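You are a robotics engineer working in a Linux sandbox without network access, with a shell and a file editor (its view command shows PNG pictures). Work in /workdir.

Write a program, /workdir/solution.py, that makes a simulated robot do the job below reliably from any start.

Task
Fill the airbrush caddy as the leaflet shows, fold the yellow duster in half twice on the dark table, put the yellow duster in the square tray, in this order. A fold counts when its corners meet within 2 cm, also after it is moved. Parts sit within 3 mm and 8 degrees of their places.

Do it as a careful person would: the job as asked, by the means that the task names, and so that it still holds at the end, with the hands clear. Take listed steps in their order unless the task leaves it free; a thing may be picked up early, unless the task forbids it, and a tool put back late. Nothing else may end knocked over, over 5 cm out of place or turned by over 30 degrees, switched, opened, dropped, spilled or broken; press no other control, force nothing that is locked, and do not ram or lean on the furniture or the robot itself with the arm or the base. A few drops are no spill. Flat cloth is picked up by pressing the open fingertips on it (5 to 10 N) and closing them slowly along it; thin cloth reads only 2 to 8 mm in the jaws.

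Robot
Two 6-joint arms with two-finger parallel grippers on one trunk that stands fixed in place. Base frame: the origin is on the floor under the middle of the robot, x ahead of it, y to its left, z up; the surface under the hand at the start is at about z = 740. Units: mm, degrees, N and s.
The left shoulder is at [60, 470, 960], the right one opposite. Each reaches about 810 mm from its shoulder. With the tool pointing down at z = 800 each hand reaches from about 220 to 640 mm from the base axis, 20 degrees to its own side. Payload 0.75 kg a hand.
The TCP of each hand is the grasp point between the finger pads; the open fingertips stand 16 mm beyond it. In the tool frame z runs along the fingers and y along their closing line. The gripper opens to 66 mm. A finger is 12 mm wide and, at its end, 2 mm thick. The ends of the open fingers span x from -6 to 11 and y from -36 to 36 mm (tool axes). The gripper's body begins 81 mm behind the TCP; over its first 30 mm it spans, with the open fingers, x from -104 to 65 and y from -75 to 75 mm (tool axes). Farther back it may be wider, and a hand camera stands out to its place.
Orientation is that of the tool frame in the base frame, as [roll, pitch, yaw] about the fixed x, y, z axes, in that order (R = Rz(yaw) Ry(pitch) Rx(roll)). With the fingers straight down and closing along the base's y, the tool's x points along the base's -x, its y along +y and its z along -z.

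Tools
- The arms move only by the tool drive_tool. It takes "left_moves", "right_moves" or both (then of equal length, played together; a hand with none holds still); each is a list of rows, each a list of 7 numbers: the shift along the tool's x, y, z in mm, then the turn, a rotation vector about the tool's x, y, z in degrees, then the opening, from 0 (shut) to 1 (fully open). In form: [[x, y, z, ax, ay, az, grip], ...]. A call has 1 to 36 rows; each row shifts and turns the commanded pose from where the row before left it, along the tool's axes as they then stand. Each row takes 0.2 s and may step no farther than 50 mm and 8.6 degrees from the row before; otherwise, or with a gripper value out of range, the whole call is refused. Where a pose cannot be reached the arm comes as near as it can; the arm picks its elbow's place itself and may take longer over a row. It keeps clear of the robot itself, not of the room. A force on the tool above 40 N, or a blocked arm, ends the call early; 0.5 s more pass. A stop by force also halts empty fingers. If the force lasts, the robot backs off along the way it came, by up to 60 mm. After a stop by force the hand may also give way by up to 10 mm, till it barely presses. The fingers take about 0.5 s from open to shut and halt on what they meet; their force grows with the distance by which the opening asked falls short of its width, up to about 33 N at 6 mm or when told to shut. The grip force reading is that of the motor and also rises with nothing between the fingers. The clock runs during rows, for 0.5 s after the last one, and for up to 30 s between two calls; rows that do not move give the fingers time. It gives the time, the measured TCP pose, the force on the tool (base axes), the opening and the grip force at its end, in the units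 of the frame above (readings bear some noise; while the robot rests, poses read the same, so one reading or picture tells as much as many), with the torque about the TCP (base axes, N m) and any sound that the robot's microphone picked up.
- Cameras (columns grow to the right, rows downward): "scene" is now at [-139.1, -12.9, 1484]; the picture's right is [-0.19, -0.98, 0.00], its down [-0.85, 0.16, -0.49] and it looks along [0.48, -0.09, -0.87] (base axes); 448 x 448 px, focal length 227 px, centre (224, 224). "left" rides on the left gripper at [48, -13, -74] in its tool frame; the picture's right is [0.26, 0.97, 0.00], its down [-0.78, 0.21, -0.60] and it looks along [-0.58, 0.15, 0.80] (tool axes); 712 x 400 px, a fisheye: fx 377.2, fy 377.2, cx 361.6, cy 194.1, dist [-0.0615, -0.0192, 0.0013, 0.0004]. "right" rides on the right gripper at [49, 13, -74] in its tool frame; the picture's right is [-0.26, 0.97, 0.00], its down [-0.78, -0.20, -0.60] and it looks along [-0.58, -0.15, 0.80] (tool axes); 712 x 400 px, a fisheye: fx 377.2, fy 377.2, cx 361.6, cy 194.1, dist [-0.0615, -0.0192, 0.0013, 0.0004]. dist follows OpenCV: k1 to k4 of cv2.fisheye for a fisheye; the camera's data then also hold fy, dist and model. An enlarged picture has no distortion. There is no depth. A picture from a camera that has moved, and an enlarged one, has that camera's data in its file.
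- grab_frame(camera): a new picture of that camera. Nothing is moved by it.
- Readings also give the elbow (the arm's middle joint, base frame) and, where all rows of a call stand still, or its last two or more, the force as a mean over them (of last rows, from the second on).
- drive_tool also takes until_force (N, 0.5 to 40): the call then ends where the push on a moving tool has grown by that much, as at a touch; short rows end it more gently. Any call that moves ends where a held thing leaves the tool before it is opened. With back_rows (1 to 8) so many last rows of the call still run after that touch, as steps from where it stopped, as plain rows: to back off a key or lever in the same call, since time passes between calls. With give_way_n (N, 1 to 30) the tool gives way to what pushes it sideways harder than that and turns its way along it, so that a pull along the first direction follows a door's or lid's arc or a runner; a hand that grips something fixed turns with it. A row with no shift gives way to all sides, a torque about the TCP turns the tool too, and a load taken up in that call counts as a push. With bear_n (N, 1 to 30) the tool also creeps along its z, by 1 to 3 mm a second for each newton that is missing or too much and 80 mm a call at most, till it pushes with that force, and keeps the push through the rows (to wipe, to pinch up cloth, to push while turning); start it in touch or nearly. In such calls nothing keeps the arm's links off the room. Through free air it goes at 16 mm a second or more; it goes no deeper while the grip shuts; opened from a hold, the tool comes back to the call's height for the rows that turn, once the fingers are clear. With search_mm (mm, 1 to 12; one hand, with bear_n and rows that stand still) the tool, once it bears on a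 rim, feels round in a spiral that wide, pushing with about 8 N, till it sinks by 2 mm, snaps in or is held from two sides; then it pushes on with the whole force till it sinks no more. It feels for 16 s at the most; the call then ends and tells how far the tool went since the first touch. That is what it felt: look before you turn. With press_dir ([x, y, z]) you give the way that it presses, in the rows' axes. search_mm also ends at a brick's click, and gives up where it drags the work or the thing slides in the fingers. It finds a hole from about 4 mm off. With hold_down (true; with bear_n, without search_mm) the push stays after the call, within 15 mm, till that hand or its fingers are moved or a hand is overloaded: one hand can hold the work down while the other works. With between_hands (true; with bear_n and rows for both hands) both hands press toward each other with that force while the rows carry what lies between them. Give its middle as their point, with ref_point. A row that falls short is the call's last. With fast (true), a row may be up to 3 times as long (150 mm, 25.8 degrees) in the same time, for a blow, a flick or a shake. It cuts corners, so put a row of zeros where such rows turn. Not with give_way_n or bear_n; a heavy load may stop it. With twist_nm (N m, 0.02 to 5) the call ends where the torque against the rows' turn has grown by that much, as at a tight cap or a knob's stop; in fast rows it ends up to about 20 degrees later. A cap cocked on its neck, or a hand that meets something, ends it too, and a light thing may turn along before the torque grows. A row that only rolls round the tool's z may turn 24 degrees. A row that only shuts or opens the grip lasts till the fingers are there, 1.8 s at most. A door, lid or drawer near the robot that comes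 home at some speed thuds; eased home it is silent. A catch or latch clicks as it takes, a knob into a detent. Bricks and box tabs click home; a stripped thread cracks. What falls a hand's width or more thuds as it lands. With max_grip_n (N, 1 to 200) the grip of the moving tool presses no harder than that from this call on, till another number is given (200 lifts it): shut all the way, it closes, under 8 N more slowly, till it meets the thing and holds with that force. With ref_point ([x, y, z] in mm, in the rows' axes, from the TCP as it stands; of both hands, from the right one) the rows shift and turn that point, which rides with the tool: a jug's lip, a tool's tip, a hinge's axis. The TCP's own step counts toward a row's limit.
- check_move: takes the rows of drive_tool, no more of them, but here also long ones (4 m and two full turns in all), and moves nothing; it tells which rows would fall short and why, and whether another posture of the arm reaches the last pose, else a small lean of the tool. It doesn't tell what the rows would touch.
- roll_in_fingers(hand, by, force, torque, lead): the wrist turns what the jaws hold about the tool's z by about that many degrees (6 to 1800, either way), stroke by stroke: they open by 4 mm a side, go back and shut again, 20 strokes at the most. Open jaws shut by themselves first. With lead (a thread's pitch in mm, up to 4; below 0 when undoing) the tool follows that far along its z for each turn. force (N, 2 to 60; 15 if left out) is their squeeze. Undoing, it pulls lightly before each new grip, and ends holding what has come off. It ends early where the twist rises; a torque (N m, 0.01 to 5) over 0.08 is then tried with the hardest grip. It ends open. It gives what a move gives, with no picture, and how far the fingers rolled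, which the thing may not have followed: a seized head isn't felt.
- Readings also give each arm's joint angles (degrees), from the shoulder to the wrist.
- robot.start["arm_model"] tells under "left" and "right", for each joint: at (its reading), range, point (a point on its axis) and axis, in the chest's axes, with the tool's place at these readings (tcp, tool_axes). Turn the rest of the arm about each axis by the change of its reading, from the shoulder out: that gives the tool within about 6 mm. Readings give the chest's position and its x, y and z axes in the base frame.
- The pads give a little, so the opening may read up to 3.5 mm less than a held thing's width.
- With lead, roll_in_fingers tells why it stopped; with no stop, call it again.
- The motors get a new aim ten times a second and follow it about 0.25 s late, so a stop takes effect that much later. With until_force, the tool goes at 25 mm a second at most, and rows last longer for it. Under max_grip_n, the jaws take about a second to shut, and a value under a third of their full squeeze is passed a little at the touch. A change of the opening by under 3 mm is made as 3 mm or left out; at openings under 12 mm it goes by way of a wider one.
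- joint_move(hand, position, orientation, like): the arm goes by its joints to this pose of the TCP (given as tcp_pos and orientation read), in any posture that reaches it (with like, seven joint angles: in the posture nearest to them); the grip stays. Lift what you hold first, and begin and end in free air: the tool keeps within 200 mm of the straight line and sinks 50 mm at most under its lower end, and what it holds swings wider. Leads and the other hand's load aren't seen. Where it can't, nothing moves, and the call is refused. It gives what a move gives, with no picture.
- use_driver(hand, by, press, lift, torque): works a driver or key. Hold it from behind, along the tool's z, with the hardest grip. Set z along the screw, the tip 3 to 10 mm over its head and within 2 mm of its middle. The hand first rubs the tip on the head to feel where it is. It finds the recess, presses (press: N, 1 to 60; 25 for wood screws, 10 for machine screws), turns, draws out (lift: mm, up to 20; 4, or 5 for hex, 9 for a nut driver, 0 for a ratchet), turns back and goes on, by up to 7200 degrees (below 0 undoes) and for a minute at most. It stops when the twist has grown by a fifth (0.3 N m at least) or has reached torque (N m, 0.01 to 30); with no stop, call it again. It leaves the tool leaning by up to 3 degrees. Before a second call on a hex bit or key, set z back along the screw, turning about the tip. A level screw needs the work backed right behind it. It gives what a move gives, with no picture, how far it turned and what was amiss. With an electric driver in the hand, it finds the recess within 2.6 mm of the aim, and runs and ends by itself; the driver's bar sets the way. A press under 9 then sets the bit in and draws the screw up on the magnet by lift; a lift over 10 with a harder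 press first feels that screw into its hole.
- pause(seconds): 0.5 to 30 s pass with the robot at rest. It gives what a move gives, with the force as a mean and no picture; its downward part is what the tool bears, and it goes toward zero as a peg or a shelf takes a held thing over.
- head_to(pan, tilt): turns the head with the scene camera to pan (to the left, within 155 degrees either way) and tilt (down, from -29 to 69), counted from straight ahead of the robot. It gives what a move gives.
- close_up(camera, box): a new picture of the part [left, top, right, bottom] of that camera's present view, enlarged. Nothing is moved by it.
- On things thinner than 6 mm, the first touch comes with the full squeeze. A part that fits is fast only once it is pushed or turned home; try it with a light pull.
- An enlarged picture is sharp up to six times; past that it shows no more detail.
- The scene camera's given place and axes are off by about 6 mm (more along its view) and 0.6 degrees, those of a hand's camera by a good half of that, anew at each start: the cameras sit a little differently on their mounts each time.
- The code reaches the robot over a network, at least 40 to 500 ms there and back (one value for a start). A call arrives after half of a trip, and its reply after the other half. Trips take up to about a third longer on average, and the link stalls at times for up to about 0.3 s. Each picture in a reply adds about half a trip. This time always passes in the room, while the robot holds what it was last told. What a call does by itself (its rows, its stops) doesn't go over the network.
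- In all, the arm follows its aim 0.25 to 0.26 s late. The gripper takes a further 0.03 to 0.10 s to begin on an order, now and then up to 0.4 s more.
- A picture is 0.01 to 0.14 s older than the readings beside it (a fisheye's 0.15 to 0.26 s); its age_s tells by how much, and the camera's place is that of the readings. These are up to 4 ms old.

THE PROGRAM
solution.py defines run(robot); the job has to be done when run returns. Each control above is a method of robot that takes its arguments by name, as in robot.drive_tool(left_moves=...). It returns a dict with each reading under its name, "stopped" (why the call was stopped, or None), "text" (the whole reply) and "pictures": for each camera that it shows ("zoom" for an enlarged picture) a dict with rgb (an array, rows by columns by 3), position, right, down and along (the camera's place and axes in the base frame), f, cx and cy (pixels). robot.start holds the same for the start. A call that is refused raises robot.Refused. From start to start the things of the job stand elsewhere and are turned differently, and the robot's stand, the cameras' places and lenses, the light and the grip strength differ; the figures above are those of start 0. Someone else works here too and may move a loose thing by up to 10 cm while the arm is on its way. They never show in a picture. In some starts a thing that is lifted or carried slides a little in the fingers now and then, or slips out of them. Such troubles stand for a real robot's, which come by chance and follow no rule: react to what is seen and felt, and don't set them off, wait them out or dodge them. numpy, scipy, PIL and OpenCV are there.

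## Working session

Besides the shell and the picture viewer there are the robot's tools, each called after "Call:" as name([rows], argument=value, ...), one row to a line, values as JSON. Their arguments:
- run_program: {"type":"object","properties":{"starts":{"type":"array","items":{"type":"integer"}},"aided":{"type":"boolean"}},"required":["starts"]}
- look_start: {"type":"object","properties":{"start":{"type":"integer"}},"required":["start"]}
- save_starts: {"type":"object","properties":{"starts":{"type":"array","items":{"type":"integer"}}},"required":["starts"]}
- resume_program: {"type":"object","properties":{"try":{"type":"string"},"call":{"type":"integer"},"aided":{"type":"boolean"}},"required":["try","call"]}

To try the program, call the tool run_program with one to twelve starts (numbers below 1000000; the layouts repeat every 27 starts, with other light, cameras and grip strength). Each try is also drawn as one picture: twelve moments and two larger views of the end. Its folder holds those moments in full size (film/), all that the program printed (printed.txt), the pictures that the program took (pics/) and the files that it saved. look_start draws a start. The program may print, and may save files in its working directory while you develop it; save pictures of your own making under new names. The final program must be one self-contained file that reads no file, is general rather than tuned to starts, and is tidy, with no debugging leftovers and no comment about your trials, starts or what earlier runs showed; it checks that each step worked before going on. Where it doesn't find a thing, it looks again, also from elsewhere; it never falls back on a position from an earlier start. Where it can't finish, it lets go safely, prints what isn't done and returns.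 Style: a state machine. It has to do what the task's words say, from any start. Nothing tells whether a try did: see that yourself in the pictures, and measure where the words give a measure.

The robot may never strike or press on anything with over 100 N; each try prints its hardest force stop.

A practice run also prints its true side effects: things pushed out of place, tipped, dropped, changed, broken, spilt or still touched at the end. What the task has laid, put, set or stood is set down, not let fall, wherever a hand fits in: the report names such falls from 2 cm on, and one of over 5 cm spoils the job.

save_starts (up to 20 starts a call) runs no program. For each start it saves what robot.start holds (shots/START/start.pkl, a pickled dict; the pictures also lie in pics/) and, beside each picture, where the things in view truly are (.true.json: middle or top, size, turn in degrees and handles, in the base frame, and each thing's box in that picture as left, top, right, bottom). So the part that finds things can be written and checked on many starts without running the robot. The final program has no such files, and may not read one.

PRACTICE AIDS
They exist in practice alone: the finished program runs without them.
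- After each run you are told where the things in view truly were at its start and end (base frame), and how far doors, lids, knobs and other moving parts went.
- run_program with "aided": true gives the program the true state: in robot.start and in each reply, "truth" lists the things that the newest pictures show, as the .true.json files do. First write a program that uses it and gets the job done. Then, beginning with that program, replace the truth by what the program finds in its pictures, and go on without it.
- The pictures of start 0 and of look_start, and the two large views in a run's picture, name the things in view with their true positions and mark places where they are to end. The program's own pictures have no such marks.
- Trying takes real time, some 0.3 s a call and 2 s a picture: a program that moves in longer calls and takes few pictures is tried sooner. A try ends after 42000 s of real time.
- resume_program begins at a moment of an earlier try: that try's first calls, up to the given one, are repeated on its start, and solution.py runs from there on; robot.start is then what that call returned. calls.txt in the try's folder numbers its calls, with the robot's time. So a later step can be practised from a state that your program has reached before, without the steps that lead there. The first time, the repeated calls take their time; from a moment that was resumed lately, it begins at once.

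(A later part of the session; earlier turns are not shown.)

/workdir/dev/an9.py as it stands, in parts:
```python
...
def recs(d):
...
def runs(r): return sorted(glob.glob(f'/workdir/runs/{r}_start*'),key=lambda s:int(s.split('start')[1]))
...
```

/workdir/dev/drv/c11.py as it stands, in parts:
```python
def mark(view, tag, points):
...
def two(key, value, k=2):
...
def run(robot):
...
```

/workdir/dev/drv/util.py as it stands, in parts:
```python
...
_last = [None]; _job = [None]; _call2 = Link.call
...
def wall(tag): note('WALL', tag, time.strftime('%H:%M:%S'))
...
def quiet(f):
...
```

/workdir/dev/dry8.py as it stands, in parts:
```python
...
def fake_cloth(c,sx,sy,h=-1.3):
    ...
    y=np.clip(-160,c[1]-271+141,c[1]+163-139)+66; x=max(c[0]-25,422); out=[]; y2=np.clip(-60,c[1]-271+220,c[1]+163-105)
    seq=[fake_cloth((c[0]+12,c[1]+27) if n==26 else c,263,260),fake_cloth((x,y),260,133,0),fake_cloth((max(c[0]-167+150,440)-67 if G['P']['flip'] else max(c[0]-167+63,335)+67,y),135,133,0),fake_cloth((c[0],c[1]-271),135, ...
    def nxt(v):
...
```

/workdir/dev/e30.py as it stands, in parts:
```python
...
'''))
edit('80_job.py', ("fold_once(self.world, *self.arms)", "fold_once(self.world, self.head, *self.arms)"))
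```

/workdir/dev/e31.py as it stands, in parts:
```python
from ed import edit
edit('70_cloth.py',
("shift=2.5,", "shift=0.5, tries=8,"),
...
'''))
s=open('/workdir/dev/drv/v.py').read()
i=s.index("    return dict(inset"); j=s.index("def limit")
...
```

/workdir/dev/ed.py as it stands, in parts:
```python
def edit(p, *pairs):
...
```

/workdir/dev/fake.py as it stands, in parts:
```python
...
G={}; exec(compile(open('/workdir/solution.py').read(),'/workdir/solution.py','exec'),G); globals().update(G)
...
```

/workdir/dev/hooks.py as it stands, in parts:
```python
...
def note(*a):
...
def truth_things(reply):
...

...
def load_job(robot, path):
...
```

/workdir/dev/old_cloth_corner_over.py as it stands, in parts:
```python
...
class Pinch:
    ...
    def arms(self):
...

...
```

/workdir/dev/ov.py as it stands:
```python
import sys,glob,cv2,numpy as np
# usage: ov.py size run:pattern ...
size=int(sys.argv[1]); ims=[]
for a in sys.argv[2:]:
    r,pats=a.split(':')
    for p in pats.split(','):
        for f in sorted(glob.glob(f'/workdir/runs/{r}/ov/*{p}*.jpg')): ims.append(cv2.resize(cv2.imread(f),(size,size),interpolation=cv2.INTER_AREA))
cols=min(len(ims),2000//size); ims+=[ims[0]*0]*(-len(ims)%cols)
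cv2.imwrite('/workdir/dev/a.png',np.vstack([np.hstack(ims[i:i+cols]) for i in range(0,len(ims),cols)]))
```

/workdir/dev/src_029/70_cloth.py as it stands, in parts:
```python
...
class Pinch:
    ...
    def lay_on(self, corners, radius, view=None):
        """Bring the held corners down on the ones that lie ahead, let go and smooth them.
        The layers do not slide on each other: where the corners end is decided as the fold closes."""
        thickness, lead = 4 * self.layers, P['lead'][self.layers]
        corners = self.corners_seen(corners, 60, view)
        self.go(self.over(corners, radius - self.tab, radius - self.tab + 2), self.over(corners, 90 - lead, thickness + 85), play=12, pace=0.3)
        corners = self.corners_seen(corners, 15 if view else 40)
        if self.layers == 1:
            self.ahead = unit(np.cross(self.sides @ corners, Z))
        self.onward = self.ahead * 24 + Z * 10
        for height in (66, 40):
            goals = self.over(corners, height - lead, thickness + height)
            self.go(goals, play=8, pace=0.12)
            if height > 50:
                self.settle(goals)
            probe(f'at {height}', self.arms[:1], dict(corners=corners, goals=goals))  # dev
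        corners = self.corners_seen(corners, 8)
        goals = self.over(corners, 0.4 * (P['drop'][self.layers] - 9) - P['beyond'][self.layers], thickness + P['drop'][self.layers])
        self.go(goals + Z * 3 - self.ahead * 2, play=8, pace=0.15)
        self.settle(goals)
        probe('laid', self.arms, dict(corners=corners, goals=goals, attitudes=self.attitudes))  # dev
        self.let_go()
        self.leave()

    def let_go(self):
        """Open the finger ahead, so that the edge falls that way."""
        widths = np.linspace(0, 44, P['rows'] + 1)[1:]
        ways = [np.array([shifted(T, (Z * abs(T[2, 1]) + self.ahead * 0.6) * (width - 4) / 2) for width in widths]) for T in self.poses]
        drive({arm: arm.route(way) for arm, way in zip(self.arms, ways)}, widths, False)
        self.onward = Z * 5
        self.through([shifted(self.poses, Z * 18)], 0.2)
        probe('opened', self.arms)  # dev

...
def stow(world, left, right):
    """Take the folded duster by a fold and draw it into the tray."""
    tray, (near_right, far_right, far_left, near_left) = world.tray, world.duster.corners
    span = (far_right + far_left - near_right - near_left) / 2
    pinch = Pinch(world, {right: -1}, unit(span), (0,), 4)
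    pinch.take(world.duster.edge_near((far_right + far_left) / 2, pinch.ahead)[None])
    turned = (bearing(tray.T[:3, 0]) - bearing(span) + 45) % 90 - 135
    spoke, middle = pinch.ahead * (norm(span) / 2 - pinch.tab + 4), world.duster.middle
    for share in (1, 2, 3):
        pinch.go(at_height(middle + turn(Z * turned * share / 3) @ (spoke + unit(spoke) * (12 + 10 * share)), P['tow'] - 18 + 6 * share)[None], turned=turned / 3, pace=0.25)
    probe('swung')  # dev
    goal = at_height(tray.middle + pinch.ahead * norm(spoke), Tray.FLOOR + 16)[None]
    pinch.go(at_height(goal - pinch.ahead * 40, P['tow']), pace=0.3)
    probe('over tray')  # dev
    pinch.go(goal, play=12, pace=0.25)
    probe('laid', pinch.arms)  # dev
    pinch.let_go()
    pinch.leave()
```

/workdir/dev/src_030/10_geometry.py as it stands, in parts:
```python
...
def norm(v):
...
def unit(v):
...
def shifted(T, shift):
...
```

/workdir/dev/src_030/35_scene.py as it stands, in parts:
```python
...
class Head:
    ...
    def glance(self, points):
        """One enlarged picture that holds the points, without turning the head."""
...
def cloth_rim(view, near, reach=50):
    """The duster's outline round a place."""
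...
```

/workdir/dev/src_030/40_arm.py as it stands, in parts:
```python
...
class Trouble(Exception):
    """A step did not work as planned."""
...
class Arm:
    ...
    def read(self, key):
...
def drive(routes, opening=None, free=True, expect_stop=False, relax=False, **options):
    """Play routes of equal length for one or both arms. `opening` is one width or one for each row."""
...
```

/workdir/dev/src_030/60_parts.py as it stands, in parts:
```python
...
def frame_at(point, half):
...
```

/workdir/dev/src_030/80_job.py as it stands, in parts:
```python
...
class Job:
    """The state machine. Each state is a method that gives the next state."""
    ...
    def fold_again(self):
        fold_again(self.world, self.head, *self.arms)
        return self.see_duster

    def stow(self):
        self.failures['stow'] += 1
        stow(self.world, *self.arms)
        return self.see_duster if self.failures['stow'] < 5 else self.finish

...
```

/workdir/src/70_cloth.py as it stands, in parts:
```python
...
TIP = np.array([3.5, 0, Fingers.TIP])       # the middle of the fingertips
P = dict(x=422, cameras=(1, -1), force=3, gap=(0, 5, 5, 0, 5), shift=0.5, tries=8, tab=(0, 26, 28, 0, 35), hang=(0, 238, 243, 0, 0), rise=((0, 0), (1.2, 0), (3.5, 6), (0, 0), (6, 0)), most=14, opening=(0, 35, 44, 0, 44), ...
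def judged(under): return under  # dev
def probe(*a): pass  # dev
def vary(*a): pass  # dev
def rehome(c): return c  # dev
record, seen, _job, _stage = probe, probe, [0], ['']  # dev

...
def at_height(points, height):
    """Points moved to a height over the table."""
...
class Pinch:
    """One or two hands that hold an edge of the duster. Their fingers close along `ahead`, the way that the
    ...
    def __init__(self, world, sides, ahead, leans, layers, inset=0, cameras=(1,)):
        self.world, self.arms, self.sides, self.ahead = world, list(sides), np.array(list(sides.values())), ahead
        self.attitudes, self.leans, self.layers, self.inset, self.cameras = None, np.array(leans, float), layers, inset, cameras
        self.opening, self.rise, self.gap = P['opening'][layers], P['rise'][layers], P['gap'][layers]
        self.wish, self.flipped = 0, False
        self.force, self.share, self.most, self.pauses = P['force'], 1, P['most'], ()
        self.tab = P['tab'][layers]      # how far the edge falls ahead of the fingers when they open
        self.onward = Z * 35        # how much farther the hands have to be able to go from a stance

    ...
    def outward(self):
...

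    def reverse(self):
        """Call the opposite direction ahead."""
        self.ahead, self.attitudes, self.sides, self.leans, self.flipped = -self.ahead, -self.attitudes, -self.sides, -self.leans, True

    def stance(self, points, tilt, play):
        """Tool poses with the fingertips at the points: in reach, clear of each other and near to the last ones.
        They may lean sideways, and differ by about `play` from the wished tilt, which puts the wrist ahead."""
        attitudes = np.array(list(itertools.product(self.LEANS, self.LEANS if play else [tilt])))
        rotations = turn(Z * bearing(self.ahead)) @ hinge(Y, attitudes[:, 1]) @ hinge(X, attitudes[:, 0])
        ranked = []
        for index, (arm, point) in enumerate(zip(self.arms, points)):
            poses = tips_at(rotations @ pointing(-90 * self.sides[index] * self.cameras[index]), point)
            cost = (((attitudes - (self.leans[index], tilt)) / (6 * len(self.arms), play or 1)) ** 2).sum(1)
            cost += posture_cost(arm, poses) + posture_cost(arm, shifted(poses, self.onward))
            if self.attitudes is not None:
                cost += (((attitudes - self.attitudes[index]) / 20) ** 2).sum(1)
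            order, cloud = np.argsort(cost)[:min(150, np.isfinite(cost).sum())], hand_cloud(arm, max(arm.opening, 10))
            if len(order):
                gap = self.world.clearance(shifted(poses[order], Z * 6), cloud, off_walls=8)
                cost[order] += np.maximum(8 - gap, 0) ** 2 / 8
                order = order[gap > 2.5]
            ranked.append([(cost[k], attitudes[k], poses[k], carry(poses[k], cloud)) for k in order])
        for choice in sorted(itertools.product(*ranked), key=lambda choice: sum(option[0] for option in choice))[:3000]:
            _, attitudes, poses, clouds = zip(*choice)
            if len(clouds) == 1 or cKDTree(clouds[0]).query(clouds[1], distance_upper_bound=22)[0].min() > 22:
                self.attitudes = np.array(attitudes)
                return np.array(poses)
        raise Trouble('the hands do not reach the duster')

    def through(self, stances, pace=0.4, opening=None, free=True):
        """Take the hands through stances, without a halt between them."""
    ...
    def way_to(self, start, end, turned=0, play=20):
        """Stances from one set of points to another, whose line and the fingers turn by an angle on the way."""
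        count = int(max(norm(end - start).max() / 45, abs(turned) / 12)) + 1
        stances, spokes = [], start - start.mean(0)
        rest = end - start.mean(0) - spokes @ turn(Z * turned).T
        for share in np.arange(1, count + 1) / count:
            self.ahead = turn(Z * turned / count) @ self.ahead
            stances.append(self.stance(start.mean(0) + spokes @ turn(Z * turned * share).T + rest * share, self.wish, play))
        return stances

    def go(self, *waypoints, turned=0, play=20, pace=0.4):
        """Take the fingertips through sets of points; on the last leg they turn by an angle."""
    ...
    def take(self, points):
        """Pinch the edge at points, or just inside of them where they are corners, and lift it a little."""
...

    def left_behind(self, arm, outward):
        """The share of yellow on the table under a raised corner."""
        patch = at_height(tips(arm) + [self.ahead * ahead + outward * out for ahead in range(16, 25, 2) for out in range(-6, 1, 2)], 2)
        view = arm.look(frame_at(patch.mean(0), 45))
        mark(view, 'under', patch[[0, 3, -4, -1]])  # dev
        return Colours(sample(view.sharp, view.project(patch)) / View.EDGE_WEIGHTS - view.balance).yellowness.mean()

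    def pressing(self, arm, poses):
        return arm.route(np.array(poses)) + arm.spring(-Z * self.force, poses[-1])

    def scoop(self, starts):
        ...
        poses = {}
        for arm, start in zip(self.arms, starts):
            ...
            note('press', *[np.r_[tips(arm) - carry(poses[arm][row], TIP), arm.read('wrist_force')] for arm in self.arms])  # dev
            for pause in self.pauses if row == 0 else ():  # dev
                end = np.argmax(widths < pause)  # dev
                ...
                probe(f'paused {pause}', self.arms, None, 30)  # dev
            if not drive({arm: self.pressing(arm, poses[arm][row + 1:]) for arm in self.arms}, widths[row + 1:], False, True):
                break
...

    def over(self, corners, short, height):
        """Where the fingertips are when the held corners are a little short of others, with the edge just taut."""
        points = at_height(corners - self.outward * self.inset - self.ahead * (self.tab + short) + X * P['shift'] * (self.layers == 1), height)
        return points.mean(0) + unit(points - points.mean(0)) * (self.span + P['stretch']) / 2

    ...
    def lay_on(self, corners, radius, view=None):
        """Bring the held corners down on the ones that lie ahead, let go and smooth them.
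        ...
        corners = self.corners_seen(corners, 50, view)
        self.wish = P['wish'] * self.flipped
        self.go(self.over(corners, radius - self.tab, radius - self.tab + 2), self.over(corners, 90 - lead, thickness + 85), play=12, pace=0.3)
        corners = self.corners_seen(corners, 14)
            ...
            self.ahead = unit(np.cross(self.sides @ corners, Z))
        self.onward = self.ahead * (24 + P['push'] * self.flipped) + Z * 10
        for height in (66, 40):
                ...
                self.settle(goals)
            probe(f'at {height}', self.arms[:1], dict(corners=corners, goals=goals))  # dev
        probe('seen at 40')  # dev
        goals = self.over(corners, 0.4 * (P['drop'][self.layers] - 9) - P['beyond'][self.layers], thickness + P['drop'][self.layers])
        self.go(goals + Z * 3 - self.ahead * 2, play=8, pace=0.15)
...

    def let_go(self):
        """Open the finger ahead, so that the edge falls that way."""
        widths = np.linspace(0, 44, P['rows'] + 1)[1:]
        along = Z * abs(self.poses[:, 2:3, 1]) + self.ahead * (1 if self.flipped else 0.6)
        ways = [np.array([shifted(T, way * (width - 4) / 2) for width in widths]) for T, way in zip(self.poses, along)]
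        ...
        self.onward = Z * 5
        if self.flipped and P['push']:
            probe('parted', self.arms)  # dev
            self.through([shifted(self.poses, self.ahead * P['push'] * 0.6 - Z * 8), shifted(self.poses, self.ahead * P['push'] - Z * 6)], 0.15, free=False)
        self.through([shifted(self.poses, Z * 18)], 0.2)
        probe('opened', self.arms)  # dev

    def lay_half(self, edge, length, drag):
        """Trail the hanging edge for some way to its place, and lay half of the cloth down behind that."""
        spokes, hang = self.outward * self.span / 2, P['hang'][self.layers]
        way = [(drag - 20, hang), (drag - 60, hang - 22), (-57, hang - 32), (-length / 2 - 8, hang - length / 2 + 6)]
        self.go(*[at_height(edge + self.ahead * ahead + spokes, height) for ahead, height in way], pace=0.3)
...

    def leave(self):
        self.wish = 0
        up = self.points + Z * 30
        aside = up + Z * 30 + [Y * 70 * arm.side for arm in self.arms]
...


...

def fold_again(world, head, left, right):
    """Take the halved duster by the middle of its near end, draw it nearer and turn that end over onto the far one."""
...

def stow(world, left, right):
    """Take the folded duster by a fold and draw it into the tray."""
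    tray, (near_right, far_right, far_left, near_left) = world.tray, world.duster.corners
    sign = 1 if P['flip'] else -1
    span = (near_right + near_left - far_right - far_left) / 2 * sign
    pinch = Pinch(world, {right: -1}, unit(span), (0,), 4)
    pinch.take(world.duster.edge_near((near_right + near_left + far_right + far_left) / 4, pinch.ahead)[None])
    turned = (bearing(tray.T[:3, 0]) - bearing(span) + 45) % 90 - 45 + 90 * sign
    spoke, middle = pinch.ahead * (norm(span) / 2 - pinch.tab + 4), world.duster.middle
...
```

```bash
cd /workdir/dev; cat hooks.py build.py; grep -l "load_job\|resume" drv/*; ls ../runs/031_start4165/jobs ../runs/022* ../runs/024*; head -c 600 ../runs/022*/calls.txt
```

```text
# ======================================================== dev hooks
import pickle, time, os
np.set_printoptions(linewidth=200, suppress=True, precision=2)
_LOG = []
_state = {'n': 0, 'calls': 0, 'pics': 0, 't': 0}
def note(*a):
    with open('notes.txt', 'a') as f:
        print(f"[{_state['calls']} {_state['t']:.0f}s]", *[np.round(x, 2) if isinstance(x, (np.ndarray, float, list)) else x for x in a], file=f)
def _overlay(view, thing, T, others, tag):
    im = (255 * (view.rgb[:, :, ::-1] / 255) ** .75).astype('u1').copy()
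    for TT, col in ((thing.T, (255, 255, 0)), (T, (255, 0, 255))):
        p, _ = view.outline(thing.at(TT), others)
        for u, v in view.project(carry(TT, p))[::1 if TT is T else 3] - .5: cv2.circle(im, (int(u * 16), int(v * 16)), 18, col, -1, cv2.LINE_AA, 4)
    _state['n'] += 1; os.makedirs('ov', exist_ok=True); name = f"{_state['calls']:03d}_{_state['n']:03d}"
    cv2.putText(im, name + ' ' + tag, (5, 22), 0, .7, (0, 255, 0), 2); cv2.imwrite(f'ov/{name}.jpg', im)
_search = search
def search(thing, view, doubt, others=()):
    f = _search(thing, view, doubt, others)
    note('  search', thing.name, twist_between(thing.T, f.T), round(f.found, 2), f.count)
    _overlay(view, thing, f.T, others, f'{thing.name} {f.found:.2f}')
    return f
_call = Link.call
def _logged(self, control, **k):
    r = _call(self, control, **k); _state['calls'] += 1; _state['t'] = r.get('time_s', _state['t'])
    if r.get('stopped'): note('STOPPED', r['stopped'])
    if control == 'drive_tool': [note('TEXT', l[:200]) for l in r['text'].split('\n') if any(w in l for w in ('reach', 'heard', 'sound'))]
    with open('calls.pkl', 'ab') as f: pickle.dump((control, k, dict(r)), f)
    return r
Link.call = _logged
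def truth_things(reply):
    t = reply.get('truth') or []
    return {x['name']: x for x in (t['things'] if isinstance(t, dict) else t)}

_find = Finder.find
def _find_logged(self, names):
    t0 = time.process_time(); found = _find(self, names); v = self.view
    _state['n'] += 1; name = f"{_state['calls']:03d}_{_state['n']:03d}"; os.makedirs('ov', exist_ok=True)
    pickle.dump(dict(rgb=v.rgb, f=v.f, centre=v.centre, T=v.T, balance=v.balance, hand=v.hand and (v.hand.shape.half * 2 - 1, v.hand.T), caddy=self.world.caddy.T,
                     parts={n: p.T for n, p in self.world.parts.items()}, names=names), open(f'ov/{name}.pkl', 'wb'))
    im = (255 * (v.rgb[:, :, ::-1] / 255) ** .75).astype('u1').copy()
    for t in found.values():
        for u, w in v.project(carry(t.T, v.outline(t)[0])) - .5: cv2.circle(im, (int(u * 16), int(w * 16)), 14, (255, 0, 255), -1, cv2.LINE_AA, 4)
        rival = max([m for m, o in self.all if o.name == t.name and (norm(o.middle - t.middle) > 8 or angle(o.T[:3, 2], t.T[:3, 2]) > 30)] + [0])
        if len(names) < 3 or not t.plain or t.merit < .9 or rival > t.merit - .1:
            note('  found', t.name, t.middle, t.T[:3, 2], round(t.merit, 2), np.array(t.why), 'rival', round(rival, 2))
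    cv2.putText(im, name + ' find', (5, 22), 0, .7, (0, 255, 0), 2); cv2.imwrite(f'ov/{name}.jpg', im)
    note('FIND', len(found), 'of', len(names), str([n for n in names if n not in found]), round(time.process_time() - t0), 's')
    return found
Finder.find = _find_logged
def _freeze(o):
    for k in ('AIRBRUSH', 'CADDY', 'BOARD', 'TRAY'):
        if o is globals()[k]: return ('@', k)
    for k in KIT:
        if o is KIT[k][0]: return ('@kit', k)
    if isinstance(o, (Link, Planner)): return ('@' + type(o).__name__,)
    if globals().get(type(o).__name__) is type(o) and hasattr(o, '__dict__') and not isinstance(o, dict): return ('@obj', type(o).__name__, _freeze(o.__dict__))
    if type(o) is dict: return {k: _freeze(v) for k, v in o.items()}
    if type(o) is list: return [_freeze(v) for v in o]
    return o
def _thaw(o, link):
    if type(o) is tuple and o and isinstance(o[0], str) and o[0][0] == '@':
        if o[0] == '@': return globals()[o[1]]
        if o[0] == '@kit': return KIT[o[1]][0]
        if o[0] == '@Link': return link
        if o[0] == '@Planner': return None
        x = object.__new__(globals()[o[1]]); x.__dict__.update(_thaw(o[2], link)); return x
    if type(o) is dict: return {k: _thaw(v, link) for k, v in o.items()}
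    if type(o) is list: return [_thaw(v, link) for v in o]
    return o
def save_job(job, tag):
    os.makedirs('jobs', exist_ok=True); pickle.dump((_freeze(job), dict(_state)), open(f"jobs/{_state['calls']}.pkl", 'wb')); note('STATE', tag)
def load_job(robot, path):
    frozen, state = pickle.load(open(path, 'rb')); link = Link(robot); job = _thaw(frozen, link); _state.update(state)
    job.world.__dict__.pop('floors', 0); job.world.set_caddy(job.world.caddy.T); job.planner = Planner(job.world, job.arms); return job
import glob,sys,re
src=''.join(open(f).read() for f in sorted(glob.glob('/workdir/src/*.py')))
if len(sys.argv)>1:
    src+=open('/workdir/dev/hooks.py').read()+''.join(open(f'/workdir/dev/drv/{a}.py').read() for a in sys.argv[1:])
else:
    src=''.join(l for l in src.splitlines(True) if not l.rstrip().endswith('# dev'))
compile(src,'solution.py','exec'); open('/workdir/solution.py','w').write(src); print(len(src.splitlines()),'lines')
drv/c1.py
drv/c10.py
drv/c2.py
../runs/022_start957:
calls.pkl
calls.txt
et.pkl
film.png
notes.txt
ov
printed.txt
solution.py

../runs/024_start1352:
calls.pkl
calls.txt
film.png
notes.txt
printed.txt
solution.py

../runs/024_start1353:
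calls.pkl
calls.txt
film.png
notes.txt
printed.txt
solution.py

../runs/031_start4165/jobs:
0.pkl
134.pkl
144.pkl
172.pkl
181.pkl
199.pkl
208.pkl
44.pkl
70.pkl
79.pkl
9.pkl
1 1.4 s joint_move
2 3.6 s joint_move
3 4.9 s head_to
4 5.0 s close_up
5 5.2 s close_up
6 5.3 s close_up
7 5.5 s close_up
8 5.7 s close_up
9 5.8 s close_up
10 39.5 s drive_tool
11 39.6 s close_up
12 39.9 s close_up
13 47.1 s drive_tool
14 47.2 s close_up
15 52.1 s drive_tool
16 56.3 s drive_tool
17 56.5 s close_up
18 63.3 s drive_tool
19 63.4 s close_up
20 65.0 s drive_tool
21 66.2 s drive_tool
22 67.5 s drive_tool
23 67.6 s close_up
24 69.4 s drive_tool
25 71.5 s drive_tool
26 75.5 s drive_tool
27 75.7 s close_up
28 77.5 s drive_tool
29 77.6 s close_up
30 79.2 s drive_tool
31 80.4 s drive_too
```

```bash
cd /workdir/dev; grep -n -B3 -A8 "load_job" drv/c10.py | cut -c1-220; ls -d ../runs/00[3-9]* ../runs/01[0-6]*; grep -rn -i "resum" ../runs/0*/calls.txt ../runs/0*/printed.txt 2>/dev/null | head; for d in ../runs/00[3-9]* ../runs/01[0-4]*; do echo $d $(head -1 $d/notes.txt 2>/dev/null | cut -c1-60); done
```

```text
3-def two(key, value):
4-    v = list(P[key]); v[2] = value; P[key] = tuple(v)
5-def resumed(robot, path):
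6:    job = load_job(robot, path); _job[0] = job; _last[0] = robot.start; _state['calls'] = 0
7-    for a in job.arms: a.aim, a.aim_known, a.parked, a.last_look, a.grip = a.chain.forward(a.q - a.lag.mean(0)), False, True, a.q, a.opening / 66
8-    return job
9-def run(robot):
10-    wall('start'); job = resumed(robot, JOB); world = job.world
11-    for k, v in VARIANT.items(): two(k, v) if isinstance(P[k], tuple) else P.update({k: v})
12-    note('P', str(VARIANT)); job.head.T = job.head.T
13-    view = job.head.glance(frame_at(world.duster.middle - 80 * Y, 170)); world.duster = Cloth(view)
14-    job.offset = (world.duster.corners[2:].mean(0) - np.mean(truth_things(_last[0])['yellow duster']['own_corners'][:2], 0)) * (1, 1, 0)
../runs/003_start0
../runs/004_start0
../runs/005_start17
../runs/005_start22
../runs/005_start6
../runs/005_start8
../runs/006_start12
../runs/006_start13
../runs/006_start18
../runs/007_start25
../runs/008_start12
../runs/008_start16
../runs/008_start18
../runs/009_start12
../runs/010_start12
../runs/010_start22
../runs/011_start12
../runs/012_start12
../runs/013_start12
../runs/014_start12
../runs/015_start120
../runs/015_start147
../runs/015_start174
../runs/015_start39
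../runs/015_start66
../runs/015_start93
../runs/016_start120
../runs/016_start147
../runs/016_start174
../runs/016_start201
../runs/016_start228
../runs/016_start255
../runs/016_start39
../runs/016_start66
../runs/016_start93
../runs/003_start0
../runs/004_start0
../runs/005_start17
../runs/005_start22
../runs/005_start6
../runs/005_start8
../runs/006_start12
../runs/006_start13
../runs/006_start18
../runs/007_start25
../runs/008_start12 [12 11s] search fingertips [-3.72 -0.81 5.21 -0.26 0.28
../runs/008_start16 [12 10s] search fingertips [ 1.93 -1.67 0. 0.17 -0.16
../runs/008_start18 [12 16s] search fingertips [ 3.63 1.5 -4.36 -0.24 -0.16
../runs/009_start12 [2 2s] zero [ 0.34 0.37 1.21 -0.1 -0.18 0.46] [0. 0. 0.
../runs/010_start12 [0 0s] STATE survey
../runs/010_start22 [0 0s] STATE survey
../runs/011_start12 [323 569s] cloth [[ 290.65 -148.35 741. ]
../runs/012_start12 [323 569s] TRUTH flat [[555.0, -160.0, 741.0], [559.0, 100.0
../runs/013_start12 [323 569s] TRUTH flat [[555.0, -160.0, 741.0], [559.0, 100.0
../runs/014_start12 [323 569s] TRUTH flat [[555.0, -160.0, 741.0], [559.0, 100.0
```

```bash
cd /workdir/dev; python ov.py 330 031_start4331:2_under 031_start4109:2_under 031_start4357:2_under 031_start4210:2_under
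```

```text
(no output)
```

View /workdir/dev/a.png

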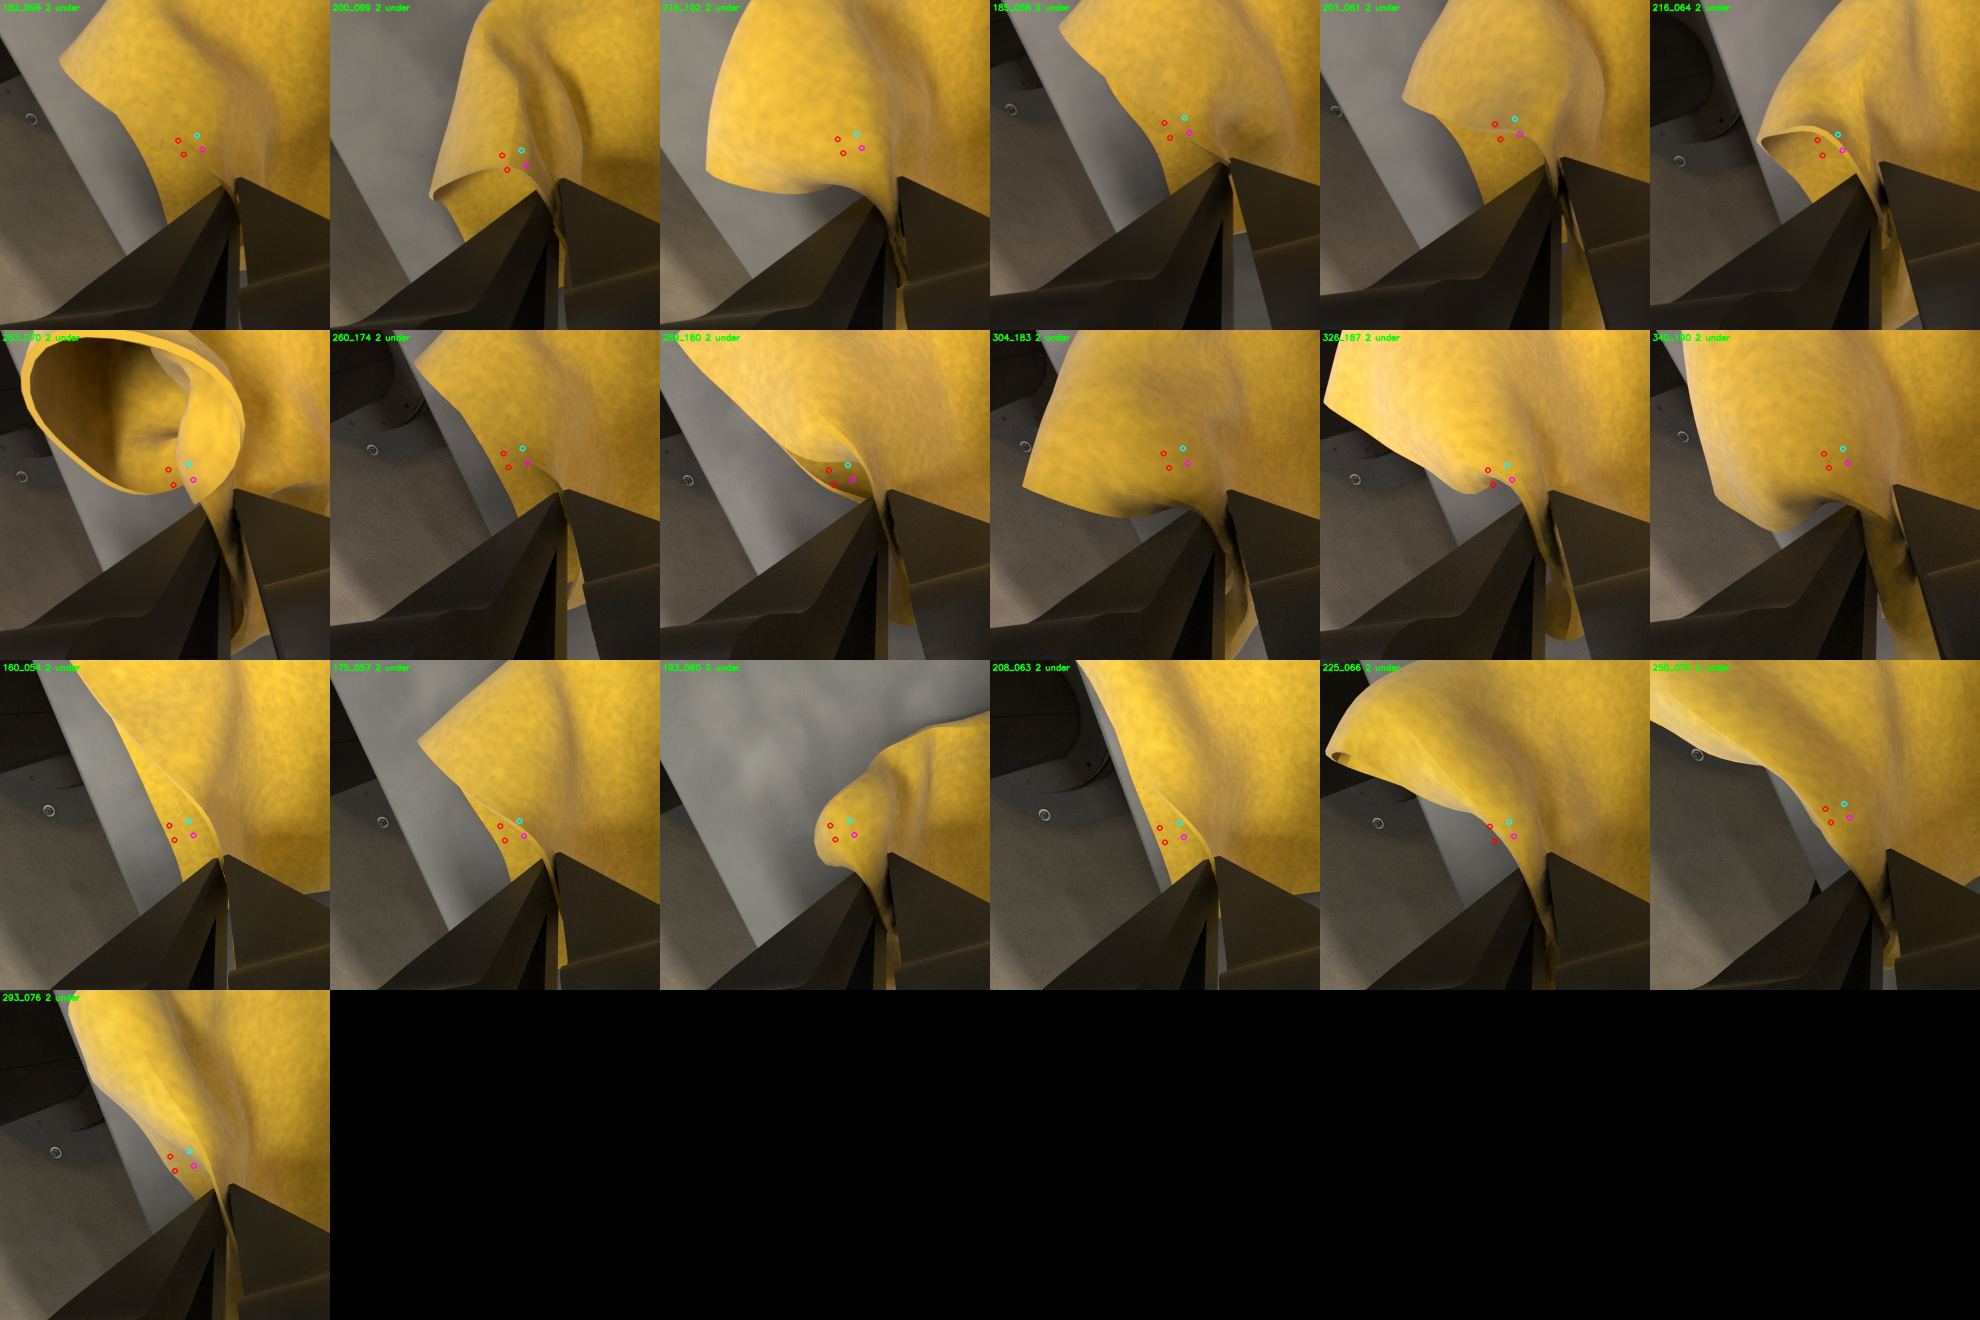

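```bash
cd /workdir/dev; cp -r ../src src_031; python - <<'EOF'
from ed import edit
edit('70_cloth.py',
(("P = dict(x=422","def judged"),"""P = dict(x=422, cameras=(1, -1), force=(0, 3, 4, 0, 3), share=(0, 1, 1, 0, 1), gap=(0, 5, 5, 0, 5), shift=0.5, tries=3, tab=(0, 26, 27, 0, 35), hang=(0, 238, 243, 0, 0), rise=((0, 0), (1.2, 0), (2, 2), (0, 0), (6, 0)), most=14, opening=(0, 35, 44, 0, 44), inset=44, lead=(0, 16, 20, 0, 0), beyond=(0, 0, -4, 0, 0), stretch=4, drop=(0, 20, 16, 0, 0), rows=3, room=36, tow=42, lean=-4, drag=55, trail=(0, 57, 57, 0, 0), low=(0, 32, 32, 0, 0), aside=5, stow=1)  # dev
"""),
("def vary(*a): pass  # dev\ndef rehome(c): return c  # dev\n",""),
("""        self.wish, self.flipped = 0, False
        self.force, self.share, self.most, self.pauses = P['force'], 1, P['most'], ()
""","""        self.force, self.share, self.most = P['force'][layers], P['share'][layers], P['most']
"""),
(("    def reverse(self):","    def stance("),""),
("+ rest * share, self.wish, play))","+ rest * share, 0, play))"),
(("    def left_behind(","    def pressing("),'''    def left_behind(self, head, edge):
        """Whether some of the cloth still lies where the edge has been taken from."""
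        view = head.glance(frame_at(edge - self.ahead * 30, 90))
        offsets = cloth_rim(view, edge, 120) - edge
        inward = -(offsets @ self.ahead)[abs(offsets @ self.outward[0] - 25) < 22].max(initial=-120)
        mark(view, 'under', [edge, edge - self.ahead * inward]); note('under', inward); record(_job[0], '2 taken', dict(under=inward))  # dev
        return judged(inward < 55)

'''),
(("            for pause in self.pauses","            if not drive({arm: self.pressing"),""),
("        self.wish = P['wish'] * self.flipped\n",""),
("self.ahead * (24 + P['push'] * self.flipped) + Z * 10","self.ahead * 24 + Z * 10"),
("            probe(f'at {height}', self.arms[:1], dict(corners=corners, goals=goals))  # dev\n        probe('seen at 40')  # dev\n",""),
("self.ahead * (1 if self.flipped else 0.6)","self.ahead * 0.6"),
(("        if self.flipped and P['push']:","        self.through([shifted(self.poses, Z * 18)]"),""),
("        probe('opened', self.arms)  # dev\n",""),
("(-57, hang - 32), ","(-P['trail'][self.layers], hang - P['low'][self.layers]), "),
("        self.wish = 0\n",""),
("+ X * P['shift'] * (self.layers == 1), height)","+ (X * P['shift'] if self.layers == 1 else self.outward * P['aside']), height)"),
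(("def fold_again(","def stow("),'''def fold_again(world, head, right):
    """Take the halved duster up by the middle of its near end, lay half of it down and the other half on that."""
    near_right, far_right, far_left, near_left = world.duster.corners
    span = (near_right + near_left - far_right - far_left) / 2
    length, width = norm(span), norm(near_left - near_right)
    pinch = Pinch(world, {right: 1}, unit(span), (P['lean'],), 2, width / 2, (-1,))
    corner = near_right[None]
    for _ in range(P['tries']):
        edge, = pinch.take(corner)
        pinch.go(at_height(edge - pinch.ahead * 76, 60)[None], play=8, pace=0.25)
        if not pinch.left_behind(head, edge):
            break
        pinch.go(at_height(edge - pinch.ahead * pinch.tab, 18)[None], play=8, pace=0.25)
        corner = edge + pinch.outward * pinch.inset
        pinch.let_go()
    else:
        pinch.leave()
        P['stow'] = 0; _job[0].failures['fold_again'] = 9  # dev
        raise Trouble('only one layer is in the fingers')
    edge = np.array([max(world.table_edge + P['drag'] + 8, 335), edge[1], 0])
    pinch.go(at_height(pinch.points, 130), at_height(edge + pinch.ahead * P['drag'], length + 15)[None], pace=0.35)
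    probe('risen')  # dev
    pinch.lay_half(edge, length, P['drag'])
    pinch.lay_on(edge + pinch.outward * width / 2, length / 2, head.glance(frame_at(at_height(edge, 0), 120)))


'''),
("def stow(world, left, right):","def stow(world, right):"),
("    sign = 1 if P['flip'] else -1\n    span = (near_right + near_left - far_right - far_left) / 2 * sign\n","    span = (far_right + far_left - near_right - near_left) / 2\n"),
("% 90 - 45 + 90 * sign","% 90 - 135"),
)
edit('80_job.py',("fold_again(self.world, self.head, *self.arms)","fold_again(self.world, self.head, self.arms[1])"),("stow(self.world, *self.arms)","stow(self.world, self.arms[1])"))
s=open('drv/c11.py').read()
s=s[:s.index('def run(robot):')]+'''def run(robot):
    wall('start'); n = int(os.getcwd().split('start')[-1].split('_')[0]) if 'start' in os.getcwd() else 0
    resumed = robot.start['time_s'] > 5
    for k, v in variant(n).items(): two(k, v) if isinstance(P.get(k), tuple) and np.ndim(v) < np.ndim(P[k]) else P.update({k: v})
    _n[:] = n, limit(n)
    if 3000 <= n < 4000: Job.see_duster = lambda self: self.finish
    if not P['stow']: Job.stow = lambda self: self.finish
    note('P', str(variant(n)))
    if resumed:
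        import glob
        t = robot.start['time_s']; best = None
        for d in sorted(glob.glob(f'/workdir/runs/0*_start{n}')):
            if d == os.getcwd() or not os.path.exists(d + '/notes.txt'): continue
            for m in re.finditer(r'\\[(\\d+) (\\d+)s\\] STATE (\\w+)', open(d + '/notes.txt').read()):
                if abs(int(m[2]) - t) < 1.2 and best is None and m[3] != 'see_duster': best = (f'{d}/jobs/{m[1]}.pkl', m[3])
        note('RESUME', str(best), t); job = _job[0] = load_job(robot, best[0]); _last[0] = robot.start; _stage[0] = str(job.world.duster.folds + 1)
        record(job, ['flat', 'half', 'quarter'][job.world.duster.folds]); quiet(lambda: job.run(getattr(job, best[1])))
    else:
        job = _job[0] = Job(robot); quiet(lambda: job.run(job.survey))
    wall('end')
'''
open('drv/c11.py','w').write(s)
open('drv/v.py','w').write('''
def variant(n): return dict(stow=0)
def limit(n): return 58 if 3000 <= n < 4000 else 0
def judged(left):
    t = truth_things(_last[0]).get('yellow duster')
    if not t: return left
    c = np.array(t['own_corners']); c = c[np.argsort(c[:, 0])[:2]]; note('JUDGED', left, c[:, 2])
    return c[:, 2].min() < 746
''')
s=open('dry8.py').read()
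s=s.replace("fake_cloth((max(c[0]-167+150,440)-67 if G['P']['flip'] else max(c[0]-167+63,335)+67,y),135,133,0)","fake_cloth((max(c[0]-167+63,335)+67,y),135,133,0)")
open('dry8.py','w').write(s)
EOF
sed -n '/^def cloth_rim/,/^class Cloth/p' ../src/35_scene.py; python build.py util c11 v; timeout 560 python dry8.py "G['judged']=lambda u:0" 2>&1 | cut -c1-260; grep "STATE fold_again" ../runs/031_start*/notes.txt | sort -u -t: -k1,1
```

```text
def cloth_rim(view, near, reach=50):
    """The duster's outline round a place."""
    return yellow_outline(view, near[:2] - reach, near[:2] + reach, near[2])[0]


def cloth_corner(view, near, outward, reach=50):
    """The duster's corner that points outward, sought round a place."""
    rim, outward = cloth_rim(view, near, reach), unit(outward)
    along = rim @ outward
    corner = rim[along > along.max() - 1].mean(0) + outward
    if abs(corner - near).max() > reach - 3 or not view.visible(corner + np.outer((2, 4), outward), []).all():
        raise Trouble("the duster's corner is not seen")
    return corner


class Cloth:
2889 lines
0 (422, -174) [20,0,[10,46,-35],[-2,32,133]][24,-20,4,0] v[-29,188,167] | [-4,[-17,34,161]][-4,0] v[235,203] | [0,[5,72,-48]][0,0] vNone 220 5
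1 (472, -124) [20,4,[14,45,-45],[-6,45,138]][28,-20,4,0] v[-31,183,157] | [-4,[-15,35,157]][-4,0] v[236,203] | [4,[8,74,-52]][4,0] vNone 219 5
2 (472, -74) [20,4,[17,38,-52],[-5,50,142]][28,-20,4,0] v[-31,183,157] | [-4,[-15,35,157]][-4,0] v[236,203] | [4,[8,74,-52]][4,0] vNone 218 6
3 (472, -174) [20,4,[11,53,-39],[-6,40,133]][28,-20,4,0] v[-31,183,157] | [-4,[-15,35,157]][-4,0] v[236,203] | [4,[8,74,-52]][4,0] vNone 220 7
4 (422, -74) [20,4,[17,33,-48],[-5,46,147]][24,-20,4,0] v[-31,183,167] | [-4,[-17,34,161]][-4,0] v[235,203] | [0,[5,72,-48]][0,0] vNone 220 7
5 (522, -24) [20,4,[20,40,-62],[-4,60,140]][28,-24,12,4] v[-31,183,164] | [-4,[-13,39,150]][-4,0] v[236,211] | [20,[22,68,-63]][20,0] vNone 220 6
6 (422, -24) [16,4,[14,33,-49],[-4,51,150]][24,-16,4,0] v[-33,183,167] | [-4,[-17,35,162]][-4,0] v[235,203] | [0,[5,73,-48]][0,0] vNone 219 7
8 (522, 26) [16,4,[17,40,-63],[-4,68,143]][24,-12,20,8] v[-34,183,186] | [-4,[-12,46,152]][-4,0] v[236,231] | [40,[45,56,-78]][36,-4] vNone 223 6
9 (472, -24) [20,4,[21,34,-60],[-4,55,145]][24,-20,4,0] v[-31,183,169] | [-4,[-15,36,157]][-4,0] v[236,203] | [4,[8,75,-51]][4,0] vNone 219 7
10 (522, -124) [20,4,[14,52,-48],[-5,49,133]][28,-28,12,4] v[-31,183,164] | [-4,[-13,38,149]][-4,0] v[236,212] | [20,[22,67,-64]][20,0] vNone 223 5
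18 (422, 27) [16,4,[18,29,-57],[-4,58,153]][20,-4,8,0] v[-33,183,159] | [-4,[-15,42,162]][-4,0] v[236,203] | [8,[11,71,-47]][8,0] vNone 219 5
21 (422, -124) [20,4,[13,39,-41],[-6,41,143]][24,-20,4,0] v[-30,183,167] | [-4,[-17,34,161]][-4,0] v[235,203] | [0,[5,72,-48]][0,0] vNone 220 5
26 (522, -124) [20,4,[15,50,-52],[-5,53,134]][28,-28,12,4] v[-31,183,164] | [-4,[-13,38,149]][-4,0] v[236,212] | [20,[22,67,-64]][20,0] vNone 223 7
../runs/031_start4071/notes.txt:[125 281s] STATE fold_again
../runs/031_start4103/notes.txt:[133 329s] STATE fold_again
../runs/031_start4109/notes.txt:[175 431s] STATE fold_again
../runs/031_start4143/notes.txt:[146 356s] STATE fold_again
../runs/031_start4165/notes.txt:[144 381s] STATE fold_again
../runs/031_start4210/notes.txt:[133 333s] STATE fold_again
../runs/031_start4230/notes.txt:[131 288s] STATE fold_again
../runs/031_start4247/notes.txt:[155 355s] STATE fold_again
../runs/031_start4282/notes.txt:[161 347s] STATE fold_again
../runs/031_start4312/notes.txt:[141 382s] STATE fold_again
../runs/031_start4331/notes.txt:[156 354s] STATE fold_again
../runs/031_start4357/notes.txt:[247 506s] STATE fold_again
```

Call:
resume_program(try="031_start4230", call=131, aided=true)

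```text
start 4230: the program crashed; ended at 291 s after 0 calls; force stops 0; side effects: none; picture: runs/032_start4230/film.png
truly, at the start (base frame, mm): airbrush middle [317.0, 330.0, 756.0], turned -90.0 degrees; red paint bottle middle [480.0, 43.0, 772.0], turned -36.0 degrees; yellow paint bottle middle [273.0, 446.0, 771.0], turned -77.0 degrees; blue paint bottle middle [278.0, 490.0, 771.0], turned 6.0 degrees; green paint bottle middle [381.0, 398.0, 781.0], turned -90.0 degrees; cleaner bottle middle [395.0, 286.0, 784.0], turned 175.0 degrees; large colour cup middle [421.0, 218.0, 765.0], turned -87.0 degrees; moisture trap middle [450.0, 417.0, 772.0], turned -36.0 degrees; brass hose coupler middle [301.0, 208.0, 765.0], turned 42.0 degrees; needle oil bottle middle [323.0, 489.0, 771.0], turned -45.0 degrees; yellow duster middle [422.0, 26.0, 741.0], its own corners [[555.0, -110.0, 741.0], [559.0, 150.0, 741.0], [296.0, 157.0, 741.0], [292.0, -103.0, 741.0]], 100% lying open; dark table top [500.0, 50.0, 740.0], turned -90.0 degrees; square tray top [421.0, -245.0, 744.0], turned 90.0 degrees; airbrush project board middle [461.0, 340.0, 745.0], turned -90.0 degrees; square tray middle [421.0, -245.0, 751.0], turned -90.0 degrees; caddy leaflet middle [648.0, -99.0, 885.0], turned -89.0 degrees
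truly, at the end (base frame, mm): airbrush middle [317.0, 330.0, 756.0], turned -90.0 degrees; red paint bottle middle [602.0, 383.0, 790.0], turned -6.0 degrees; yellow paint bottle middle [273.0, 446.0, 771.0], turned -77.0 degrees; blue paint bottle middle [278.0, 490.0, 771.0], turned 6.0 degrees; green paint bottle middle [381.0, 398.0, 781.0], turned -90.0 degrees; cleaner bottle middle [395.0, 286.0, 784.0], turned 175.0 degrees; large colour cup middle [421.0, 218.0, 765.0], turned -87.0 degrees; moisture trap middle [450.0, 417.0, 772.0], turned -36.0 degrees; brass hose coupler middle [301.0, 208.0, 765.0], turned 42.0 degrees; needle oil bottle middle [323.0, 489.0, 771.0], turned -45.0 degrees; yellow duster middle [426.0, -32.0, 743.0], its own corners [[561.0, -94.0, 741.0], [301.0, -96.0, 741.0], [304.0, -94.0, 743.0], [554.0, -92.0, 744.0]], 50% lying open; dark table top [500.0, 50.0, 740.0], turned -90.0 degrees; square tray top [421.0, -245.0, 744.0], turned 90.0 degrees; airbrush project board middle [461.0, 340.0, 745.0], turned -90.0 degrees; airbrush caddy middle [552.0, 340.0, 760.0], turned -90.0 degrees; square tray middle [421.0, -245.0, 751.0], turned -90.0 degrees
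Traceback (most recent call last):
  File "solution.py", line 2877, in run
    note('RESUME', str(best), t); job = _job[0] = load_job(robot, best[0]); _last[0] = robot.start; _stage[0] = str(job.world.duster.folds + 1)
                                                                  ~~~~^^^
TypeError: 'NoneType' object is not subscriptable
```

Call:
resume_program(try="031_start4071", call=125, aided=true)

```text
start 4071: the program crashed; ended at 283 s after 0 calls; force stops 0; side effects: none; picture: runs/033_start4071/film.png
truly, at the start (base frame, mm): airbrush middle [334.0, 358.0, 751.0], turned 14.0 degrees; red paint bottle middle [292.0, 48.0, 781.0], turned -133.0 degrees; yellow paint bottle middle [380.0, 257.0, 781.0], turned -73.0 degrees; blue paint bottle middle [314.0, 147.0, 781.0], turned 77.0 degrees; green paint bottle middle [492.0, 371.0, 752.0], turned 0.0 degrees; cleaner bottle middle [399.0, 126.0, 784.0], turned 5.0 degrees; large colour cup middle [505.0, -98.0, 756.0], turned -148.0 degrees; small colour cup middle [389.0, 190.0, 763.0], turned -154.0 degrees; moisture trap middle [454.0, 240.0, 772.0], turned 170.0 degrees; brass hose coupler middle [433.0, 330.0, 765.0], turned 128.0 degrees; nozzle pot middle [329.0, 234.0, 764.0], turned 174.0 degrees; needle oil bottle middle [453.0, 84.0, 771.0], turned -76.0 degrees; yellow duster middle [422.0, -124.0, 741.0], its own corners [[555.0, -260.0, 741.0], [559.0, 0.0, 741.0], [296.0, 7.0, 741.0], [292.0, -253.0, 741.0]], 100% lying open; dark table top [500.0, -100.0, 740.0], turned -90.0 degrees; square tray top [421.0, -395.0, 744.0], turned 90.0 degrees; airbrush project board middle [461.0, 190.0, 745.0], turned -90.0 degrees
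truly, at the end (base frame, mm): airbrush middle [334.0, 358.0, 751.0], turned 14.0 degrees; red paint bottle middle [292.0, 48.0, 781.0], turned -133.0 degrees; yellow paint bottle middle [380.0, 257.0, 781.0], turned -73.0 degrees; blue paint bottle middle [314.0, 147.0, 781.0], turned 77.0 degrees; green paint bottle middle [492.0, 371.0, 752.0], turned 0.0 degrees; cleaner bottle middle [399.0, 126.0, 784.0], turned 5.0 degrees; large colour cup middle [556.0, 287.0, 774.0], turned -17.0 degrees; small colour cup middle [389.0, 190.0, 763.0], turned -154.0 degrees; moisture trap middle [454.0, 240.0, 772.0], turned 170.0 degrees; brass hose coupler middle [433.0, 330.0, 765.0], turned 128.0 degrees; nozzle pot middle [329.0, 234.0, 764.0], turned 174.0 degrees; needle oil bottle middle [453.0, 84.0, 771.0], turned -76.0 degrees; yellow duster middle [417.0, -83.0, 743.0], its own corners [[551.0, -144.0, 741.0], [291.0, -149.0, 741.0], [301.0, -153.0, 741.0], [551.0, -134.0, 743.0]], 50% lying open; dark table top [500.0, -100.0, 740.0], turned -90.0 degrees; square tray top [421.0, -395.0, 744.0], turned 90.0 degrees; square tray middle [421.0, -395.0, 751.0], turned -90.0 degrees
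Traceback (most recent call last):
  File "solution.py", line 2877, in run
    note('RESUME', str(best), t); job = _job[0] = load_job(robot, best[0]); _last[0] = robot.start; _stage[0] = str(job.world.duster.folds + 1)
                                                                  ~~~~^^^
TypeError: 'NoneType' object is not subscriptable
```

```bash
cd /workdir/dev; grep -H WALL ../runs/03[2-9]*/notes.txt
```

```text
../runs/032_start4230/notes.txt:[0 0s] WALL start 10:32:27
../runs/033_start4071/notes.txt:[0 0s] WALL start 10:42:18
```

```bash
cd /workdir/dev; sed -i 's/abs(int(m\[2\]) - t) < 1.2/abs(int(m[2]) - t) < 6/' drv/c11.py; python build.py util c11 v; cat ../runs/032_start4230/notes.txt; cat > an16.py <<'EOF'
from an9 import *
# fold 2 summary: one line per run
for pat in sys.argv[1].split(','):
  for d in runs(pat):
    R=recs(d); L=open(d+'/notes.txt').read().split('\n')
    if not R: print(d[-14:],'none'); continue
    P=R[0]['P']; f=lambda k:P[k][2] if isinstance(P[k],tuple) and len(P[k])==5 else P[k]
    print('==',d.split('/')[-1],*[f'{k}={f(k)}' for k in sys.argv[2].split(',') if k],*[l.split('] ',1)[1][8:60] for l in L if ('TROUBLE' in l and 'fill' not in l) or 'CRASH' in l]); out=[]
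    for r in R:
        c=r['c']; t=r['tag']
        if c is None: continue
        if t=='half': out.append(f"half n{v((c[2]-c[1])[:2])} f{v((c[3]-c[0])[:2])}")
        if t=='2 before': b=c; e=r['extra']['edges'][0]
        if t=='2 taken': out.append(f"{'OK' if c[[1,2],2].min()>746 else 'FAIL'} e{v((e-b[1])[:2])} j{r['jaws'][1]} u{r['extra']['under']:.0f} f{v((c[3]-c[0])[:2])}")
        if t=='2 risen': out.append(f"hang{v(c[3]-c[0])}")
        if t=='2 half down': out.append(f"down{v((c[3]-c[0])[:2])}")
        if t=='2 laid': tip=r['tips'][1]; out.append(f"tip{v(tip-c[0])}")
        if t in('quarter','stowed','rumpled'): out.append(f"{t[0].upper()} {v(c[3]-c[0])}{v(c[1]-c[0])}{v(c[2]-c[0])} ALL {np.linalg.norm(c[:,None]-c,axis=-1).max():.0f}")
    print('   ',' | '.join(out))
EOF
```

```text
2889 lines
[0 0s] WALL start 10:32:27
[0 0s] P {'stow': 0}
[0 0s] RESUME None 291.3
```

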